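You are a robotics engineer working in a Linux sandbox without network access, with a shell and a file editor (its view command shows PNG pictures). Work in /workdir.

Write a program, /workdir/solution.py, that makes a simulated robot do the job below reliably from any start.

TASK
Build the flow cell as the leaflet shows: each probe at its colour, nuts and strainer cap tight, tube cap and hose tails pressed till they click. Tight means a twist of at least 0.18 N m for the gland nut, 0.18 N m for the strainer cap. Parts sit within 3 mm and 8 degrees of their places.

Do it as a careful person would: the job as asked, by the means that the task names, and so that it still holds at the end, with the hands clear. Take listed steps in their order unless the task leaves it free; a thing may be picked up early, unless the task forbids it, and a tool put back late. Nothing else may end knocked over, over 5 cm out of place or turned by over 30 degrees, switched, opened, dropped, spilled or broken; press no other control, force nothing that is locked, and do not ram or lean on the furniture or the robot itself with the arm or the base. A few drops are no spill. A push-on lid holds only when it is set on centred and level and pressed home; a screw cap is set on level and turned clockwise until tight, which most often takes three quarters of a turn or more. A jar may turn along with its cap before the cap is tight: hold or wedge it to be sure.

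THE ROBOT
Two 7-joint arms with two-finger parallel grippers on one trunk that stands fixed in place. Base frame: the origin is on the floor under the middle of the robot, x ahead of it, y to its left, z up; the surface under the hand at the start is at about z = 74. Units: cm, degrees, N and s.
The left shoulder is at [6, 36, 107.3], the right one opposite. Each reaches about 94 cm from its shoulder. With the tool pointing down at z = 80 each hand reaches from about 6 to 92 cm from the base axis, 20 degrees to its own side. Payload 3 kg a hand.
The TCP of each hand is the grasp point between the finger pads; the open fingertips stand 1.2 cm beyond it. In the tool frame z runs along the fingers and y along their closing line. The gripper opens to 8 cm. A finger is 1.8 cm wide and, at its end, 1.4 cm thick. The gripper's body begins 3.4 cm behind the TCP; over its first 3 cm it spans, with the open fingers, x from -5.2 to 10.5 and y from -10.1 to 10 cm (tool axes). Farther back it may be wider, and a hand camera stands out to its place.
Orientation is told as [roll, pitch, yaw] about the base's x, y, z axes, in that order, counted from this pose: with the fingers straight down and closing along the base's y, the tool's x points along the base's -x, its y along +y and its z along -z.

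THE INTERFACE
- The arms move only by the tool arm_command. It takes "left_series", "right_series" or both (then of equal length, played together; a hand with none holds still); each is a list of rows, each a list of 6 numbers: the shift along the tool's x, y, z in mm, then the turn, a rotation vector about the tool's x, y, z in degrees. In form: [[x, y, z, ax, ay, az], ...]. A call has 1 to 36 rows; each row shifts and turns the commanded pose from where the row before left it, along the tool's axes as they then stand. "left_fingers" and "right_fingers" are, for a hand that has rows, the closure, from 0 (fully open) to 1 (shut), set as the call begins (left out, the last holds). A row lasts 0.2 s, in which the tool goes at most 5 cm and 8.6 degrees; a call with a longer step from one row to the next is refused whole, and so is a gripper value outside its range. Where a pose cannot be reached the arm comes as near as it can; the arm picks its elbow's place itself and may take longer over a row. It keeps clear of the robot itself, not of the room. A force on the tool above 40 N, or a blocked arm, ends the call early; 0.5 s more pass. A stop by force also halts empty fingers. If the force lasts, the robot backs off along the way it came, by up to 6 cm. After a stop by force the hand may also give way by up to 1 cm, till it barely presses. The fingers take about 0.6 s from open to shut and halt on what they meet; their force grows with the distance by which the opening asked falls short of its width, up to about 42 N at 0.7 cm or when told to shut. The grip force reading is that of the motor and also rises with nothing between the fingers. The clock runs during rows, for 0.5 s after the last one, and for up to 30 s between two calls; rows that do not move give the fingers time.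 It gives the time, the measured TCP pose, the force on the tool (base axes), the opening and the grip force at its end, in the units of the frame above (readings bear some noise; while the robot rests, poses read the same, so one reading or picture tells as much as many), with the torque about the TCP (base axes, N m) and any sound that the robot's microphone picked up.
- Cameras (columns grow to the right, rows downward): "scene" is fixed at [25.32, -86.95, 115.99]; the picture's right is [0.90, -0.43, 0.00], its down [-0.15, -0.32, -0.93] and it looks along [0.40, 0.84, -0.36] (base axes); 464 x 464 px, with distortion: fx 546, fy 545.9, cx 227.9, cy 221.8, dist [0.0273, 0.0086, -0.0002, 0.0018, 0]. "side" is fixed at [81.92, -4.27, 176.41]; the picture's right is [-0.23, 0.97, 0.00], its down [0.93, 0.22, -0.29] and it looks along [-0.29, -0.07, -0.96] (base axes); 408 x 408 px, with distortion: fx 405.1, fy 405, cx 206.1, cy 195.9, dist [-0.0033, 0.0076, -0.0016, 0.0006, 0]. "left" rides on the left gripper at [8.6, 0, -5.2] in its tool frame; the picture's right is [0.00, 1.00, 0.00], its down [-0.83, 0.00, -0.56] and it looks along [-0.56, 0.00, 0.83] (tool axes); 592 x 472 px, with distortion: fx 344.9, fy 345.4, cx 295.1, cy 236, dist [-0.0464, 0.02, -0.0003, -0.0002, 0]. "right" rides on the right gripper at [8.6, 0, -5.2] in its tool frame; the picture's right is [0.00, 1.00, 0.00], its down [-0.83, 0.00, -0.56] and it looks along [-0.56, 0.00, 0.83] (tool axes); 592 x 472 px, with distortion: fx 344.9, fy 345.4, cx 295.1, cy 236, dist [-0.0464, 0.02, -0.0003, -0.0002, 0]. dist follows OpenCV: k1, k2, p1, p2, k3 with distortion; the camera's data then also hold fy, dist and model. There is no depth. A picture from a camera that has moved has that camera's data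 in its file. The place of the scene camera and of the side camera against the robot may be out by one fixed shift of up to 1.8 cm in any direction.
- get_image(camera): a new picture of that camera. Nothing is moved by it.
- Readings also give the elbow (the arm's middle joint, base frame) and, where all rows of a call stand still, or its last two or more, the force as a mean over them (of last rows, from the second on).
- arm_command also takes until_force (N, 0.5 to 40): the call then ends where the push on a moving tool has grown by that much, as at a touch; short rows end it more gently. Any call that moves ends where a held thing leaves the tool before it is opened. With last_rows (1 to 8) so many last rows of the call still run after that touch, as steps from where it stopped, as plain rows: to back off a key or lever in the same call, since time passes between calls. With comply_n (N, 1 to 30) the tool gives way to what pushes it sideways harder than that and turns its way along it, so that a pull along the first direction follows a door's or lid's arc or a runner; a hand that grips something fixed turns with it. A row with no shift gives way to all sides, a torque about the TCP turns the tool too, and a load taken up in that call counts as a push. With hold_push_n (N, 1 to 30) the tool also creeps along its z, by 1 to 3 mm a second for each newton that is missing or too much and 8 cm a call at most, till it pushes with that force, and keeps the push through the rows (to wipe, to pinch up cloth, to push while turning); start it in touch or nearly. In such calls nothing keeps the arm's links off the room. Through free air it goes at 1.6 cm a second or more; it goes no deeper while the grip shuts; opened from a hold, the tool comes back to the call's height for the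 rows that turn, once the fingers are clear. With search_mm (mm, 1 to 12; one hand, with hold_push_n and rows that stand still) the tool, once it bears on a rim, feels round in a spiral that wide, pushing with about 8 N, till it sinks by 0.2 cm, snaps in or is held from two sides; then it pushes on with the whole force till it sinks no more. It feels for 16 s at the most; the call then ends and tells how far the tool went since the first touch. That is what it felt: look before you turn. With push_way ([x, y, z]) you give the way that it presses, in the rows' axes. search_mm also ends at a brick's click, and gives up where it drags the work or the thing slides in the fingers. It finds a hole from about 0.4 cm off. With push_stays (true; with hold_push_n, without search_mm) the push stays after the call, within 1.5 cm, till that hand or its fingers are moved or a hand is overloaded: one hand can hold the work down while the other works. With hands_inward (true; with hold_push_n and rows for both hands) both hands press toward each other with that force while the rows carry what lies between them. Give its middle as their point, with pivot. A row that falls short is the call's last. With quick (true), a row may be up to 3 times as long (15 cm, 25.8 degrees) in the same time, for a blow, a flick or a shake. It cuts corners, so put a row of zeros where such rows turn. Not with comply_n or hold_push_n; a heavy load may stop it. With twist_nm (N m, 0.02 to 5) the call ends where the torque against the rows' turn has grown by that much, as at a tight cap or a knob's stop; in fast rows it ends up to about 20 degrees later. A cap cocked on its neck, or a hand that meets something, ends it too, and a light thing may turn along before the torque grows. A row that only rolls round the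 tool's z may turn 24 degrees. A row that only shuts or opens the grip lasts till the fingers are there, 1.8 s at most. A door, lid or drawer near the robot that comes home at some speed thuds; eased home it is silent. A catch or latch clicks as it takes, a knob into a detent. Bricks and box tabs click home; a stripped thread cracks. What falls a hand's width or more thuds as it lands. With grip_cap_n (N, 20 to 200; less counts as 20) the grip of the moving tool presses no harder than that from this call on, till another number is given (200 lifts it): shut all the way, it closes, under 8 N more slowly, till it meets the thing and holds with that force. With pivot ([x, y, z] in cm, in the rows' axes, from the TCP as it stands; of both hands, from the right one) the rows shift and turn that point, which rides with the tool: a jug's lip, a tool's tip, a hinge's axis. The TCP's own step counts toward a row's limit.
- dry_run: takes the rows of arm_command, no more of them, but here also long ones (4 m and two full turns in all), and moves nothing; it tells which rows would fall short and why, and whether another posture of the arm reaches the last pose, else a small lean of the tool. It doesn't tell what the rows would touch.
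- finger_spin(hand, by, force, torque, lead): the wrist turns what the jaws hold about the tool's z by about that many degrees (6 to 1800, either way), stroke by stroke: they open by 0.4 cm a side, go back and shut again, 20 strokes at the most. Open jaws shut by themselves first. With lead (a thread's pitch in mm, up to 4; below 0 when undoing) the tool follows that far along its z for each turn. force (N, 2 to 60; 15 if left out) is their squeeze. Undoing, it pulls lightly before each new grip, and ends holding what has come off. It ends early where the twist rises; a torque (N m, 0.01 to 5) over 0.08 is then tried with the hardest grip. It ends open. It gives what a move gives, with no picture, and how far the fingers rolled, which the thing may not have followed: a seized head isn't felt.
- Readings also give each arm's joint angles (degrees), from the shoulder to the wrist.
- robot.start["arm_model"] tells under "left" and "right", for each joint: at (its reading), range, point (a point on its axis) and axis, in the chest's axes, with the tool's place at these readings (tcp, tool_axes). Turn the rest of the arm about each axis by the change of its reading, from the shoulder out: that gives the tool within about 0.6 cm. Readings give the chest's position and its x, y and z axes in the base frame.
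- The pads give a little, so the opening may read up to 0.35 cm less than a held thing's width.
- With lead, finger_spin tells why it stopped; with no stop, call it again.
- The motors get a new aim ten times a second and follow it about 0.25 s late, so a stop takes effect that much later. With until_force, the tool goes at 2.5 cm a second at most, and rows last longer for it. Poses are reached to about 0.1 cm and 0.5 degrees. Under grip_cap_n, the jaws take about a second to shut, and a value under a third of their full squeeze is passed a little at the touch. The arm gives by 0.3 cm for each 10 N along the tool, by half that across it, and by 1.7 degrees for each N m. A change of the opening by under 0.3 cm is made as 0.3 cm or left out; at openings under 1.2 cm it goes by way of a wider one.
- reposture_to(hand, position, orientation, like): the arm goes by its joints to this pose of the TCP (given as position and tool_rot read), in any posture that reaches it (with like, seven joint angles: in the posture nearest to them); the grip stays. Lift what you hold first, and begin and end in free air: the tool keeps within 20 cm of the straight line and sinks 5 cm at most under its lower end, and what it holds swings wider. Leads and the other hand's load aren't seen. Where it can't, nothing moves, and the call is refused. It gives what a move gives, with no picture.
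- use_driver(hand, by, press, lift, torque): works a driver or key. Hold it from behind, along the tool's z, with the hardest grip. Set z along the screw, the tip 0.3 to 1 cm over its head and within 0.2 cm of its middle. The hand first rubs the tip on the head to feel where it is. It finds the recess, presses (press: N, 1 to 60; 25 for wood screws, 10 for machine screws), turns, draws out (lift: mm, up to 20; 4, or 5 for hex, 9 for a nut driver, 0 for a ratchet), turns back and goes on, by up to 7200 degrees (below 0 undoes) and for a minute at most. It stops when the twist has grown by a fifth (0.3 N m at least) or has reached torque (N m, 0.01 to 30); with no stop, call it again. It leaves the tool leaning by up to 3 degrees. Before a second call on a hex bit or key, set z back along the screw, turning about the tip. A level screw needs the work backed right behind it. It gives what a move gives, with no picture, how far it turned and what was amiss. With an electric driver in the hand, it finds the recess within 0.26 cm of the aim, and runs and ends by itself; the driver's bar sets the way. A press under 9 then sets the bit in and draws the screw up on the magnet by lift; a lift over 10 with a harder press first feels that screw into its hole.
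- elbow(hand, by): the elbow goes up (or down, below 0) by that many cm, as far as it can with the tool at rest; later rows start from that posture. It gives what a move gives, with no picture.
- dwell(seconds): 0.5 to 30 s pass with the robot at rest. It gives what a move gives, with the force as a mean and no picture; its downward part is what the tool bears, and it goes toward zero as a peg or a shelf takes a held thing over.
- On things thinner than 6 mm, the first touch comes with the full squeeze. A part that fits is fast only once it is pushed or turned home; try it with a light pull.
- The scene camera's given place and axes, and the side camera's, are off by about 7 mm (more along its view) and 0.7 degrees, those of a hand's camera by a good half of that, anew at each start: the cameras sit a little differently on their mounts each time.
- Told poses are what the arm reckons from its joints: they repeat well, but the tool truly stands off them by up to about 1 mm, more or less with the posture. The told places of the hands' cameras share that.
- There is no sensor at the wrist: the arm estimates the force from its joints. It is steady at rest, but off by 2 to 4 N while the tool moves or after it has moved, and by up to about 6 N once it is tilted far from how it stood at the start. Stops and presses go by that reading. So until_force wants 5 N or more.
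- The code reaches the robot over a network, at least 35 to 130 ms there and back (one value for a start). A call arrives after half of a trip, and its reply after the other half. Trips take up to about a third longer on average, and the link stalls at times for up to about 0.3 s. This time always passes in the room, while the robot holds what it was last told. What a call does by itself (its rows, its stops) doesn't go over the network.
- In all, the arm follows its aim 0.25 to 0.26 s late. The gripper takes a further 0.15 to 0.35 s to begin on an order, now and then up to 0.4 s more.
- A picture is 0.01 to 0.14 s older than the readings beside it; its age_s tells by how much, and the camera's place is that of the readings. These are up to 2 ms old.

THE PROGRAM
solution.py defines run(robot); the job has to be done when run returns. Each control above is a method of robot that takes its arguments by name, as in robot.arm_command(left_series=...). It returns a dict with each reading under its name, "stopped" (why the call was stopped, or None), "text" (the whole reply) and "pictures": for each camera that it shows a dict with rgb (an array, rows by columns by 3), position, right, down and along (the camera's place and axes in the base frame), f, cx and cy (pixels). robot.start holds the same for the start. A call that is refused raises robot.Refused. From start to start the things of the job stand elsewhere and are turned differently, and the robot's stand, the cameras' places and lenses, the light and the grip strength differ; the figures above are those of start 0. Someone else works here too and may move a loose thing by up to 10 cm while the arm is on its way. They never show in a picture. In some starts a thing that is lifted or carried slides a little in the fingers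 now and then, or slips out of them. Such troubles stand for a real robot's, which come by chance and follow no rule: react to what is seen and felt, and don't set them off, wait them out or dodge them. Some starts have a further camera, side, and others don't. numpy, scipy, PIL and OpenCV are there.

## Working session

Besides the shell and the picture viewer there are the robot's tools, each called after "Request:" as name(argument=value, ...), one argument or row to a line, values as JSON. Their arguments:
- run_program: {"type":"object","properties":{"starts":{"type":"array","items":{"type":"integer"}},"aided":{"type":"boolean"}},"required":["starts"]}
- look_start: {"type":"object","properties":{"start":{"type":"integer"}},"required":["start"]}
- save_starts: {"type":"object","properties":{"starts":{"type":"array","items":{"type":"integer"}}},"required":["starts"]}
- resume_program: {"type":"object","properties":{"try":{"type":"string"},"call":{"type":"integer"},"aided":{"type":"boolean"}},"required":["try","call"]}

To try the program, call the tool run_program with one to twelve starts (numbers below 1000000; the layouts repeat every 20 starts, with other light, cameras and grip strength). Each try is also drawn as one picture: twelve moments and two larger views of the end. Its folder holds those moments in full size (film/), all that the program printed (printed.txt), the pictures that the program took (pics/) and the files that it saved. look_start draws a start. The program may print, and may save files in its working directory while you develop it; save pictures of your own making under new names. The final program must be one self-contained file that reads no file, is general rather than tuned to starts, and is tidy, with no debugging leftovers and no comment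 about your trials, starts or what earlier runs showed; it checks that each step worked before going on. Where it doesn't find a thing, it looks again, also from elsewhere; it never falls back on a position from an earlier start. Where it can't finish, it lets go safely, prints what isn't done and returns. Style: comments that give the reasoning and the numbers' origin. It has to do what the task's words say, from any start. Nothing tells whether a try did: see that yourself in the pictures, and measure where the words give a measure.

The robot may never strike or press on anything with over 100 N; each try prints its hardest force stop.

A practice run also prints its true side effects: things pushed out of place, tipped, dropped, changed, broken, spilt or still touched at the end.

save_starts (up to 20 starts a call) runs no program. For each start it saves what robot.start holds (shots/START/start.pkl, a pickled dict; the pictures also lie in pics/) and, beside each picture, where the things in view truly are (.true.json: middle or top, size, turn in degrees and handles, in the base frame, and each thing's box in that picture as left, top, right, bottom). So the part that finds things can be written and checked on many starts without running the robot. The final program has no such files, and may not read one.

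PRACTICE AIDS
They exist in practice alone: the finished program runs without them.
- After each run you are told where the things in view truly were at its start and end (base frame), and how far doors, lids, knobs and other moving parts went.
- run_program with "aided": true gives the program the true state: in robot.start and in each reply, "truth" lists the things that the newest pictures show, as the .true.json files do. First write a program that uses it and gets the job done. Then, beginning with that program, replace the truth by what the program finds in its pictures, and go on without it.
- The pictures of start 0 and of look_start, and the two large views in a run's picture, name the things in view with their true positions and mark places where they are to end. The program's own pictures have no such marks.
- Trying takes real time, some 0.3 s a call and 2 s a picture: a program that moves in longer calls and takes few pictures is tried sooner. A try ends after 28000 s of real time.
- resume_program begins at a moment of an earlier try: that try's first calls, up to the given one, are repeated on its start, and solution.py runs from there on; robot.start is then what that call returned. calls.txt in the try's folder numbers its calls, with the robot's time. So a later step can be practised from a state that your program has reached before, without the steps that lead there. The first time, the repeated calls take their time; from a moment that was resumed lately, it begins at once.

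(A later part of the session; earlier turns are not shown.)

```bash
cd /workdir; cat src/80_job.py
```

```text
# ------------------------------------------------------------------ the job

# Each arm's first pictures: the place (for the left arm), the distance, the yaw and the lean.
SURVEY = (((62, 42), 36, 0, 12), ((64, 36), 32, -75, 15), ((62, 20), 36, 0, 12), ((70, 2), 38, -15, 0))
# Its pictures of the block: the distance, the yaw, the lean and the fingers' opening.
CALIBRATION = ((26, 0, 10, 8), (24, -90, 10, 4), (20, -45, 5, 2))
# Where a lost part is looked for; the pictures of neighbouring places overlap.
SEARCH = grid((50, 70), (-50, -25, 0, 25, 50), [TABLE])
# The TCP's height for turning: the tips are on the nut, and the palm is 0.3 above the probes.
TURNING = 82.25
PITCH = 0.15


class Lost(Exception):
    """Something that the job needs is nowhere to be seen."""


class Job:
    """Each step is chosen from what is known then, so after a mishap the work simply goes on from there."""

    def __init__(self, robot):
        readings = dict(robot.start)
        self.robot, self.arms = robot, [Arm(robot, name, readings) for name in SIDE]
        self.arm = self.arms[0]      # the one at work; the other is parked
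        self.bench, self.seats = Bench(), []
        self.doubts = []             # places where something may have moved
        self.misses = []             # parts that were not found or not caught where they were seen
        self.shifts = Counter()      # how often parts were moved out of the way for each seat
        self.block_moved = False

    def planner(self, seat=None):
        return Planner(self.arms, self.bench, seat)

    def use(self, arm):
        for other in self.arms:
            if other is not arm:
                other.park(self.bench.obstacles())
        self.arm = arm
        return arm

    def reach(self, arm, tool, **options):
        """Brings a hand to a pose, and lets it settle there."""
        self.use(arm).travel(tool, self.bench.obstacles(), still=2, **options)

    def look_from(self, arm, tool, **options):
        self.reach(arm, tool, **options)
        return arm.look()

    def looks_at(self, place, distance, count, leans=(12,)):
        arm, tools = self.planner().viewpoints(place, distance, count, leans)
        for tool in tools:
            view = self.look_from(arm, tool)
            yield view.without([arm.held.carried(view.tool)] if arm.held else [])

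    # ............................................................. looking

    def survey(self, swivel):
        """Finds everything and calibrates both cameras; another swivel gives other viewpoints."""
        bench, wide, close, fits = self.bench, {}, {}, {}

        def look(arm, place, distance, yaw, lean, gap=8):
            tool = arm.within_reach(viewpoint(place, distance, arm.side * (yaw - swivel), lean))
            return self.look_from(arm, arm.lifted(tool, bench.obstacles()), gap=gap)

        for arm in self.arms:
            wide[arm] = [look(arm, (x, arm.side * y, TABLE + 1), *how) for (x, y), *how in SURVEY]
        middle = [view for arm in self.arms for view in wide[arm][2:]]
        bench.leaflet = flat(*find_leaflet(middle).values)
        guess = find_block(middle).values
        for arm in reversed(self.arms):
            close[arm] = [look(arm, (*guess[:2], BAR[1][2]), *how) for how in CALIBRATION]
            mount, fit = calibrate(close[arm], guess)
            if fit.share < 0.75:
                mount, fit = calibrate(close[arm], find_block(close[arm]).values)
            if fit.share < 0.65:
                raise Failed(f"the {arm.name} camera finds only {fit.share:.0%} of the block's edges")
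            arm.mount, fits[arm] = mount, fit
        blocks = np.array([flat(*fit.values[:4]) for fit in fits.values()])
        agreed = blocks[:, :3, 3].mean(0) * (1, 1, 0)
        bench.block = flat(*agreed[:2], bearing(blocks[:, :3, 0].mean(0)))
        for arm, block in zip(fits, blocks):
            change = agreed - block[:3, 3]
            arm.offset, arm.aim = arm.offset + change, shifted(arm.aim, change)
            for view in wide[arm] + close[arm]:
                view.tool = shifted(view.tool, change)
                view.set_mount(arm.mount)
        bench.leaflet = flat(*find_leaflet(middle).values)
        bench.trays = {arm.name: flat(*find_tray(wide[arm][:3], arm.name).values) for arm in self.arms}
        self.seats = leaflet_steps(label_colours(close[self.arm], bench.block))
        self.take_stock([view for views in wide.values() for view in views])

    def missing(self):
        """The parts that are still needed and whose place is not known."""
        known = self.bench.loose + [arm.held for arm in self.arms if arm.held]
        return (Counter(seat.kind for seat in self.seats if seat not in self.bench.fitted)
                - Counter(part.kind for part in known))

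    def times_missed(self, part):
        return sum(miss.kind is part.kind and norm(miss.middle - part.middle) < 0.7 for miss in self.misses)

    def take_stock(self, views):
        """Brings the list of loose parts up to date, as far as these pictures show them."""
        before, doubtful = self.bench.loose, []
        loose = self.bench.loose = []
        for part in before:
            near = showing(views, part.middle)
            again = relocate(near, part) if len(near) > 1 else part
            (loose if again else doubtful).append(again or part)
        # What was missed three times is something else that looks like a part.
        lookalikes = [part for part in self.misses if self.times_missed(part) > 2]
        for on_block in (False, True):
            loose += find_parts(views, self.missing(), self.bench, loose + lookalikes, on_block)
        # A part that shows neither here nor elsewhere may merely be hidden.
        for part in doubtful:
            if self.missing()[part.kind]:
                loose.append(part)

    def review(self, place):
        place = np.clip(place, (44, -58, TABLE + 1), (74, 58, TABLE + 1))
        self.take_stock(list(self.looks_at(place, 28, 3)))

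    def search(self, kinds):
        """Looks all over the bench, from near the hand outward, until no part of these kinds is missing."""
        for place in sorted(SEARCH, key=lambda place: norm(place - self.arm.aim[:3, 3])):
            if not any(self.missing()[kind] for kind in kinds):
                return
            self.review(place)

    def find_block_again(self):
        views = list(self.looks_at(self.bench.block[:3, 3] + TABLE * Z, 36, 2))
        fit = find_block(views)
        if fit.share < 0.45:
            raise Failed("the block is not to be seen")
        self.bench.move_block(flat(*fit.values))
        self.block_moved = False

    def register(self, view, seat):
        """Measures the seat in the very picture that guides the hand, so that the camera's errors cancel."""
        bench = self.bench
        block, fit = refit_block([view.without(bench.fitted.values())], bench.block, PORTS[seat.port][0])
        if fit.share < 0.4:
            self.block_moved = True
            raise Failed(f"only {fit.share:.0%} of the block's edges are where they were")
        bench.move_block(block)

    def inspect(self, seat):
        """Looks whether the part that was let go at a seat is in it."""
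        kind, bench = seat.kind, self.bench
        middle = seat.expected(bench).middle
        if kind is FLOAT:
            # It shows only from straight above, through the tube's mouth.
            views, depth = self.looks_at(middle, 19, 2, (28.5,)), 0
        else:
            views, depth = self.looks_at(middle, 19, 2), seat.entry - seat.home
            if norm((self.arm.aim[:3, 3] - middle)[:2]) < 3:
                views = chain([self.arm.look()], views)
        part = None
        for view in views:
            self.register(view, seat)
            part = find_in_port([view], seat.expected(bench), depth) or part
            # The task allows 0.3; a thread or a catch takes a part in from somewhat higher.
            limit = seat.let_go + 0.4 if seat.finish else seat.home + 0.3
            if part and (kind is FLOAT or part.at(0)[2] < limit):
                bench.fitted[seat], seat.visited, seat.done = part, False, not seat.finish
                return
        seat.visited = False
        if part:
            bench.loose.append(part)
            raise Failed(f"it stands {part.at(0)[2] - seat.home:.1f} cm too high")
        raise Failed("it is not to be seen in its place", near=middle)

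    # ............................................................ handling

    def choose_and_fetch(self, seat):
        """Takes up a part for the seat, or first one that is in the way or about to be shut in."""
        planner = self.planner(seat)
        parts = [part for part in self.bench.loose if part.kind is seat.kind]
        move = planner.fetching(parts, self.arms)
        if self.shifts[seat] < 4:
            for other in planner.shut_in(self.seats) if move.arm else planner.blockers(parts):
                aside = self.planner().fetching([other], self.arms)
                if aside.arm:
                    self.shifts[seat] += 1
                    return self.fetch(aside, None)
        if not move.arm:
            raise Failed(f"there is no room to take the {seat.kind.name}", near=parts[0].middle)
        self.fetch(move, seat)

    def fetch(self, move, seat):
        arm, seen, bench = move.arm, move.part, self.bench
        yaw = yaw_and_lean(move.tool)[0]
        views = []
        if seen.lying:
            # Seen along its length alone, its slope cannot be told.
            side = min((arm.lifted(viewpoint(seen.middle, 18, yaw + way, 12), bench.obstacles())
                        for way in (-70, 70)), key=arm.strain)
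            views += [self.look_from(arm, side)] if arm.strain(side) < np.inf else []
        views.append(self.look_from(arm, raised(move.tool, 5), gap=move.gap))
        # A part that was found again just where the close look had missed it is believed.
        part = relocate(views, seen) or (seen if self.times_missed(seen) else None)
        bench.forget(seen)
        if part is None:
            self.misses.append(seen)
            raise Failed(f"the {seen.kind.name} is no longer where it was", near=seen.middle)
        bench.loose.append(part)
        move = self.planner(seat).fetching([part], [arm], (yaw, yaw - 8, yaw + 8))
        if not move.arm:
            raise Failed(f"the {part.kind.name} cannot be taken from this side")
        self.reach(arm, raised(move.tool, 3.5), gap=move.gap)
        bench.forget(part)
        try:
            if arm.lower(move.tool, 0.5, 10) > 0.35:
                raise Failed(f"the hand met something on its way down to the {part.kind.name}")
            off = moved(inverse(arm.pose), move.tool[:3, 3])
            arm.grip(move.held.carried(frame(off * (1, 0, 1))))
        except Failed as trouble:
            self.misses.append(part)
            raise Failed(str(trouble), near=part.middle) from None
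        arm.go(raised(arm.aim, 2.5), arm.lifted(raised(arm.aim, 2.5), bench.obstacles()), step=2.5)

    def deliver(self, arm, seat):
        """Takes the part in a hand one step on: into its seat, to the other hand, or onto the bench."""
        arm.go(arm.lifted(arm.aim, self.bench.obstacles()), still=1)
        arm.held = refit_held(arm.look(), arm.held)
        move = self.planner(seat if arm.held.kind is seat.kind else None).onward(arm, arm.held)
        if move.arm is arm:
            self.insert(move, seat)
        elif move.arm:
            self.hand_over(arm, move)
        else:
            self.put_down(arm)

    def put_down(self, arm):
        seat = next(seat for seat in self.seats if seat.kind is arm.held.kind and not seat.done)
        move = self.planner(seat).setting_down(arm, arm.held)
        if not move.arm:
            raise Failed(f"there is no room to put the {arm.held.kind.name} down")
        self.reach(arm, raised(move.tool, 2))
        arm.lower(raised(move.tool, -0.4), 0.2, 6)
        arm.release(move.gap)
        self.bench.loose.append(move.part)
        arm.go(raised(arm.aim, 3), step=1.5)

    def hand_over(self, giver, move):
        taker, new = move.arm, move.held
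        yaw, lean = yaw_and_lean(move.tool)
        view = self.look_from(giver, meeting_pose(giver, -2 * lean))
        giver.held = refit_held(view, move.part)
        top = new.kind.length
        if norm(giver.held.at(top) - move.part.at(top)) > 0.35:
            return     # it has slid, so the handover is planned anew
        part = giver.held.carried(view.tool)

        def taking(back):
            return carrying(new, top, part.at(top), yaw, lean) @ frame(-back * Z)

        self.arm = taker
        taker.travel(taking(12), self.bench.obstacles(), gap=move.gap)
        try:
            taker.go(taking(3.5), step=2.5, still=2)
            # The taker's own camera measures the end that stands out of the giver's fingers.
            end = refit([taker.look()], replace(part, sunk=new.kind.tips - 0.3), (0.15, 0.15, 0.15, 2, 2), (8, 5, 3, 2), top)
            part = replace(end, sunk=-1.0) if end.fit.share > 0.4 else part
            if taker.lower(taking(0), 0.4) > 0.3:
                raise Failed("the hands met too early")
            held = part.carried(inverse(taker.pose))
            taker.grip(held.placed(along(held.at(0) * (1, 0, 1), held.axis * (1, 0, 1))))
            giver.release(giver.gap + 1.5)
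        finally:
            empty = taker if giver.held else giver
            empty.go(empty.aim @ frame(-9 * Z), step=2)
            self.arm = giver if giver.held else taker
        self.use(taker)

    def line_up(self, move, seat):
        """Brings a held part just over its opening, by sight; gives the move that is left."""
        arm, yaw = move.arm, yaw_and_lean(move.tool)[0]
        arm.held = move.held

        def over(rise):
            return shifted(move.tool, seat.place(self.bench, seat.entry + rise) - moved(move.tool, move.held.at(0)))

        for attempt, rise in enumerate((2.5, 0.45, 0.45, 0.45)):
            if attempt > 1:
                arm.go(over(1.2))     # the joints stick: a small step sideways alone is not followed
            view = self.look_from(arm, over(rise))
            arm.held = refit_held(view, arm.held)
            view = view.without([arm.held.carried(view.tool)])
            self.register(view, seat)
            if seat.mate and attempt == 0:
                # A part in a port has some play, and it is its mouth that counts.
                mate = self.bench.fitted[seat.mate]
                mate = refit([view], mate, (0.06, 0.06, 0.05, 1, 1), (6, 4, 3, 2), mate.sunk)
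                if mate.fit.share > 0.35:
                    self.bench.fitted[seat.mate] = mate
            move = self.planner(seat).seating(arm, arm.held, [yaw])
            if not move.arm:
                raise Failed("it has shifted in the fingers")
            miss = inverse(view.tool) @ over(rise)
            if attempt and norm((over(rise) - view.tool)[:2, 3]) < 0.07 and angle_between(miss[:3, 2], Z) < 1.5:
                break
        return move

    def insert(self, move, seat):
        move = self.line_up(move, seat)
        arm = move.arm
        seat.visited, arm.heard = True, ""
        # It aims 0.15 too deep, so that the part is felt to bear. A stop 0.3 early is a rim.
        for force in (8, 10, 13):
            if arm.lower(raised(move.tool, -0.15), 0.25, force) < 0.45:
                break
            # Feeling about would only drag a probe's seal along.
            if seat.kind not in PROBES.values():
                arm.feel_in()
        else:
            seat.visited = False
            raise Failed(f"it sticks {(arm.aim - move.tool)[2, 3]:.1f} cm short of its seat")
        seat.felt = True
        if seat.finish == "click" and moved(move.tool, move.held.at(0))[2] < seat.let_go + 0.05:
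            arm.press()
        arm.release(move.gap)
        if seat.finish == "click" and arm.clicked:
            self.bench.fitted[seat], seat.visited, seat.done = seat.expected(self.bench), False, True
        arm.go(raised(arm.aim, 5), step=2.5, still=1)

    def press_home(self, seat):
        """Presses a part that has not clicked yet with the shut fingertips."""
        move = self.planner(seat).pressing()
        if move.arm:
            arm = move.arm
            self.register(self.look_from(arm, raised(move.tool, 4), gap=0, grip_cap_n=20), seat)
            self.reach(arm, raised(move.tool, 1))
            arm.heard = ""
            arm.lower(raised(move.tool, -0.8), 0.2)
            arm.press()
            arm.go(raised(arm.aim, 4), step=2.5, still=1)
            seat.done = arm.clicked
        if not seat.done:
            raise Failed("it did not click")

    def tighten(self, seat):
        """Turns a nut or cap clockwise, stroke by stroke, until two strokes in a row meet a firm twist.

        The stop is set to 0.5 N m, as the torque reading wanders by 0.2; that is well over the 0.18
        asked for. Fingers that slip before it still twist harder than 0.18, so the turning also
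        ends after 1800 degrees: the thread is three turns long. The picture then has the last word.
        """
        arm, low, high = self.planner(seat).turning(TURNING)
        if not arm:
            raise Failed("there is no room to turn it")
        kind, bench = seat.kind, self.bench
        gap = 2 * kind.radius + 1.1

        def start(rise):
            return frame(replace(seat, mate=None).place(bench, TURNING + rise), tool_axes(high, 0))

        self.register(self.look_from(arm, start(4), gap=gap), seat)
        self.reach(arm, start(2))
        if arm.lower(start(0.15), 0.4, 10) > 0.35:
            raise Failed("the hand met something on its way down to it")
        turned = stops = 0
        while True:
            arm.grip(top_hold(kind, 0, kind.length - 0.8))
            try:
                before = arm.unwrapped_yaw(arm.pose)
                # The stop comes late in fast rows, so they slow down toward the thread's end.
                stopped = arm.roll(high - low, 24 if turned < 500 and not stops else 12, PITCH, twist_nm=0.5)
                stroke = before - arm.unwrapped_yaw(arm.pose)
            finally:
                arm.release(gap)
            turned += stroke
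            stops = (stops + 1 if stroke < 70 else 1) if stopped else 0
            if stops == 2 or turned > 1800:
                break
            arm.roll(-stroke)
            arm.go(start(0.15 if turned < 500 else 0.05), still=1)
        arm.go(raised(arm.aim, 5), step=2.5, still=2)
        view = arm.look()
        self.register(view, seat)
        part = find_in_port([view], seat.expected(bench), 1.0)
        if part is None or part.at(0)[2] > seat.home + 0.25:
            raise Failed(f"it is not seen to be down after {turned:.0f} degrees")
        bench.fitted[seat], seat.done = part, True

    # .......................................................... the sequence

    def advance(self, seat):
        """One step toward finishing a seat."""
        holders = [arm for arm in self.arms if arm.held]
        if self.block_moved:
            self.find_block_again()
        elif holders:
            self.deliver(self.use(holders[0]), seat)
        elif seat in self.bench.fitted:
            try:
                (self.tighten if seat.finish == "turn" else self.press_home)(seat)
            finally:
                if not seat.done:
                    del self.bench.fitted[seat]
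                    seat.visited = True
        elif seat.visited:
            self.inspect(seat)
        elif self.doubts:
            self.review(self.doubts.pop())
        elif any(part.kind is seat.kind for part in self.bench.loose):
            self.choose_and_fetch(seat)
        else:
            self.recover_lost(seat)

    def recover_lost(self, seat):
        count = self.missing()[seat.kind]
        self.search([seat.kind])
        if self.missing()[seat.kind] < count:
            return
        if seat.felt:
            print(f"{seat} was felt to go in and is nowhere else, but no picture confirms it.")
            self.bench.fitted[seat], seat.done = seat.expected(self.bench), not seat.finish
        elif self.misses:
            self.misses.clear()
        else:
            raise Lost(f"no {seat.kind.name} is to be seen on the bench")

    def attempt(self, what, step, *arguments):
        """Runs a step. If it fails, notes how and where, and gives False."""
        try:
            step(*arguments)
            return True
        except (Failed, self.robot.Refused) as trouble:
            print(f"{what}: {trouble}")
            for arm in self.arms:
                arm.aim = arm.pose
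            self.arm.mishaps.append(self.arm.aim)
            if getattr(trouble, "near", None) is not None:
                self.doubts.append(np.array(trouble.near))
            return False

    def build(self):
        if not any(self.attempt("Survey", self.survey, swivel) for swivel in (0, 15, 30)):
            raise Lost("the block is not to be seen clearly")
        # A part whose place is unknown could be knocked over.
        self.attempt("Search", self.search, KINDS)
        for seat in self.seats:
            for _ in range(45):     # a seat takes 3 to 5 steps, and a mishap as many again
                self.attempt(f"At {seat}", self.advance, seat)
                if seat.done:
                    break
            else:
                raise Lost(f"{seat} could not be finished")

    def stand_back(self):
        for arm in self.arms:
            for _ in range(3):
                if arm.held:
                    self.attempt("Letting go", self.put_down, arm)
        for arm in sorted(self.arms, key=lambda arm: arm is not self.arm):
            self.attempt("Parking", arm.park, self.bench.obstacles())


def run(robot):
    job = Job(robot)
    try:
        job.build()
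    except Lost as reason:
        print(f"Stopping: {reason}.")
    job.stand_back()
    undone = [str(seat) for seat in job.seats if not seat.done] if job.seats else ["everything"]
    print("Not done: " + "; ".join(undone) if undone else "The flow cell is built.")
```

```bash
cd /workdir; for s in 62 63 64 65 67 69; do echo "=== $s"; ls runs/011_start$s | grep -v look | tr '\n' ' '; echo; grep -c . runs/011_start$s/log.txt; grep '!!' runs/011_start$s/log.txt | cut -c1-200 | head -20; done; cat dev/hook*.py | head -120; cat dev/build.sh
```

```text
=== 62
calls.txt film film.png log.txt pics printed.txt solution.py 
865
 454  732.9 !! insert the hose tail slipped out of the left hand
 477  757.3 !! press_home it did not click
 501  787.0 !! press_home it did not click
 528  826.0 !! press_home it did not click
 538  842.9 !! fetch the hose tail is no longer where it was
=== 63
calls.txt film film.png log.txt pics printed.txt solution.py 
820
 169  275.2 !! tighten there is no room to turn it
 170  275.2 !! tighten there is no room to turn it
 171  275.2 !! tighten there is no room to turn it
 172  275.2 !! tighten there is no room to turn it
 531  809.3 !! insert the left hand was stopped on its way (out of reach)
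 536  812.9 !! insert the left hand was stopped on its way (out of reach)
 541  816.5 !! insert the left hand was stopped on its way (out of reach)
 546  820.1 !! insert the left hand was stopped on its way (out of reach)
=== 64
calls.txt film film.png log.txt pics printed.txt solution.py 
1002
  70  156.1 !! fetch the seal is no longer where it was
 303  480.8 !! tighten there is no room to turn it
 304  480.8 !! tighten there is no room to turn it
 305  480.8 !! tighten there is no room to turn it
 306  480.8 !! tighten there is no room to turn it
 567  896.4 !! insert it sticks 0.4 cm short of its seat
 586  939.6 !! insert it sticks 0.8 cm short of its seat
 599  976.2 !! insert it sticks 0.9 cm short of its seat
 604  984.2 !! insert it has shifted in the fingers
 614 1001.2 !! fetch the hose tail is no longer where it was
 649 1073.3 !! insert the left hand was stopped on its way (out of reach)
 654 1077.1 !! insert the left hand was stopped on its way (out of reach)
 659 1080.9 !! insert the left hand was stopped on its way (out of reach)
=== 65
calls.txt film film.png log.txt pics printed.txt solution.py 
788
 155  266.1 !! fetch the nut is no longer where it was
=== 67
calls.txt film film.png log.txt pics printed.txt solution.py 
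795
 159  267.8 !! tighten there is no room to turn it
 160  267.8 !! tighten there is no room to turn it
 161  267.8 !! tighten there is no room to turn it
 162  267.8 !! tighten there is no room to turn it
 245  389.0 !! fetch the nut is no longer where it was
=== 69
calls.txt film film.png log.txt pics printed.txt solution.py 
1237
 152  248.4 !! fetch the nut is no longer where it was
1115 1276.0 !! tighten only 33% of the block's edges are where they were


# ---- dev hook (not part of the final program)
import pickle as _pk, traceback as _tb, time as _tm
np.set_printoptions(precision=2, suppress=True, linewidth=200)
_S = dict(n=0, t=0.0, job=None, truth=None)
def _log(*a):
    with open('log.txt', 'a') as f: print(f"{_S['n']:4d} {_S['t']:6.1f}", *a, file=f)
def _pp(p): return None if p is None else (p.kind.name, p.pose, p.sunk)
def _d(x):
    if isinstance(x, Part): return f"<{x.kind.name} {x.at(0)} ax{x.axis}" + (f" sh{x.fit.share:.2f}>" if x.fit else ">")
    if isinstance(x, Move): return f"[{x.cost:.1f} {x.arm.name} {x.tool[:3,3]} {yaw_and_lean(x.tool).round()} gap{x.gap:.1f}]" if x.arm else f"[{x.cost:.1f}]"
    if isinstance(x, Fit): return f"fit{x.values} sh{x.share:.2f}"
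    if isinstance(x, Arm): return x.name
    if isinstance(x, (list, tuple)): return ' '.join(_d(y) for y in x)
    if isinstance(x, np.ndarray): return f"{x[:3,3]}" if x.shape == (4, 4) else str(x) if x.size < 5 else ''
    if isinstance(x, float): return f"{x:.2f}"
    return str(x) if isinstance(x, (Seat, int, str, type(None))) else ''
class _Proxy:
    def __init__(s, r): s._r = r; s.start = r.start; s.Refused = r.Refused
    def __getattr__(s, name):
        def call(**k):
            o = getattr(s._r, name)(**k); _S['n'] += 1; _S['t'] = o.get('time_s', _S['t']); j = _S['job']
            if name == 'get_image':
                h = k['camera']; a = [a for a in j.arms if a.name == h][0]; b = j.bench
                _pk.dump(dict(pic={q: v for q, v in o['pictures'][h].items() if q != 'rgb'}, hand=h, gap=a.gap, mount=a.mount, offset=a.offset, held=_pp(a.held), truth=o.get('truth'),
                              block=b.block, leaflet=b.leaflet, trays=b.trays, loose=[_pp(p) for p in b.loose], fitted={j.seats.index(q): _pp(p) for q, p in b.fitted.items()}), open(f"look{_S['n']:04d}.pk", 'wb'))
                _log('  look', h, a.pose[:3, 3])
            elif name == 'arm_command':
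                h = 'left' if 'left_series' in k else 'right'
                x = {q: v for q, v in k.items() if 'series' not in q and q != 'push_way'}
                _log('   ', h[0], len(k[h + '_series']), x or '', np.array(o[h + '_position']), np.array(o[h + '_tool_rot']), 'F', np.array(o[h + '_ft_force']), 'T', o[h + '_ft_torque'][2], 'g', o[h + '_finger_gap'], o[h + '_finger_force'], o.get('heard') or '', (o['stopped'] or '')[:110], 'OUT-OF-REACH' * ('out of reach' in o['text']))
            else: _log('   ', name)
            return o
        return call
def _wrap(owner, name, before):
    f = owner[name] if isinstance(owner, dict) else getattr(owner, name)
    def g(*a, **k):
        if before: _log('>>', name, _d(a[1:]))
        try: r = f(*a, **k)
        except Failed as e:
            if before: _log('!!', name, e)
            raise
        if not before: _log('  =', name, _d(r))
        return r
    owner.__setitem__(name, g) if isinstance(owner, dict) else setattr(owner, name, g)
for _n in 'relocate refit_held refit_block find_in_port find_parts calibrate find_block find_tray find_leaflet label_colours'.split(): _wrap(globals(), _n, False)
for _n in 'survey review search inspect fetch put_down hand_over insert press_home tighten find_block_again'.split(): _wrap(Job, _n, True)
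for _n in 'lower'.split(): _wrap(Arm, _n, False)
_init = Job.__init__
def _init2(s, r): _init(s, r); _S['job'] = s
Job.__init__ = _init2
_run = run
def run(robot):
    try: _run(_Proxy(robot))
    finally: print(f"sim {_S['t']:.0f}s calls {_S['n']} cpu {_tm.process_time():.0f}s")


# ---- dev hook (not part of the final program)
import pickle as _pk, traceback as _tb, time as _tm
np.set_printoptions(precision=2, suppress=True, linewidth=200)
_S = dict(n=0, t=0.0, job=None, truth=None)
def _log(*a):
    with open('log.txt', 'a') as f: print(f"{_S['n']:4d} {_S['t']:6.1f}", *a, file=f)
def _pp(p): return None if p is None else (p.kind.name, p.pose, p.sunk)
def _d(x):
    if isinstance(x, Part): return f"<{x.kind.name} {x.at(0)} ax{x.axis}" + (f" sh{x.fit.share:.2f}>" if x.fit else ">")
    if isinstance(x, Move): return f"[{x.cost:.1f} {x.arm.name} {x.tool[:3,3]} {yaw_and_lean(x.tool).round()} gap{x.gap:.1f}]" if x.arm else f"[{x.cost:.1f}]"
    if isinstance(x, Fit): return f"fit{x.values} sh{x.share:.2f}"
    if isinstance(x, Arm): return x.name
    if isinstance(x, (list, tuple)): return ' '.join(_d(y) for y in x)
    if isinstance(x, np.ndarray): return f"{x[:3,3]}" if x.shape == (4, 4) else str(x) if x.size < 5 else ''
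    if isinstance(x, float): return f"{x:.2f}"
    return str(x) if isinstance(x, (Seat, int, str, type(None))) else ''
class _Proxy:
    def __init__(s, r): s._r = r; s.start = r.start; s.Refused = r.Refused
    def __getattr__(s, name):
        def call(**k):
            o = getattr(s._r, name)(**k); _S['n'] += 1; _S['t'] = o.get('time_s', _S['t']); j = _S['job']
            if name == 'get_image':
                h = k['camera']; a = [a for a in j.arms if a.name == h][0]; b = j.bench
                _pk.dump(dict(pic={q: v for q, v in o['pictures'][h].items() if q != 'rgb'}, hand=h, gap=a.gap, mount=a.mount, offset=a.offset, held=_pp(a.held), truth=o.get('truth'),
                              block=b.block, leaflet=b.leaflet, trays=b.trays, loose=[_pp(p) for p in b.loose], fitted={j.seats.index(q): _pp(p) for q, p in b.fitted.items()}), open(f"look{_S['n']:04d}.pk", 'wb'))
                _log('  look', h, a.pose[:3, 3])
            elif name == 'arm_command':
                h = 'left' if 'left_series' in k else 'right'
                x = {q: v for q, v in k.items() if 'series' not in q and q != 'push_way'}
                _log('   ', h[0], len(k[h + '_series']), x or '', np.array(o[h + '_position']), np.array(o[h + '_tool_rot']), 'F', np.array(o[h + '_ft_force']), 'T', o[h + '_ft_torque'][2], 'g', o[h + '_finger_gap'], o[h + '_finger_force'], o.get('heard') or '', (o['stopped'] or '')[:110], 'OUT-OF-REACH' * ('out of reach' in o['text']))
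            else: _log('   ', name)
            return o
        return call
def _wrap(owner, name, before):
    f = owner[name] if isinstance(owner, dict) else getattr(owner, name)
    def g(*a, **k):
        if before: _log('>>', name, _d(a[1:]))
        try: r = f(*a, **k)
        except Failed as e:
            if before: _log('!!', name, e)
            raise
        if not before: _log('  =', name, _d(r))
        return r
    owner.__setitem__(name, g) if isinstance(owner, dict) else setattr(owner, name, g)
for _n in 'relocate refit_held refit_block find_in_port find_parts calibrate find_block find_tray find_leaflet label_colours'.split(): _wrap(globals(), _n, False)
for _n in 'survey review search inspect fetch put_down hand_over insert press_home tighten find_block_again'.split(): _wrap(Job, _n, True)
for _n in 'lower'.split(): _wrap(Arm, _n, False)
_init = Job.__init__
def _init2(s, r): _init(s, r); _S['job'] = s
Job.__init__ = _init2
_run = run
def run(robot):
    try: _run(_Proxy(robot))
    finally: print(f"sim {_S['t']:.0f}s calls {_S['n']} cpu {_tm.process_time():.0f}s")
def _build(self):
    if not any(self.attempt("Survey", self.survey, swivel) for swivel in (0, 15)): raise Lost("block")
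    self.attempt("Search", self.search, KINDS)
    for seat in self.seats:
        if seat.mate and not seat.mate.done: continue
        bad = 0
        for _ in range(20):
            try: bad += not self.attempt(f"At {seat}", self.advance, seat)
#!/bin/bash
cd /workdir; cat src/*.py > solution.py; [ -n "$1" ] && cat dev/$1.py >> solution.py; python3 -m py_compile solution.py && wc -l solution.py
```

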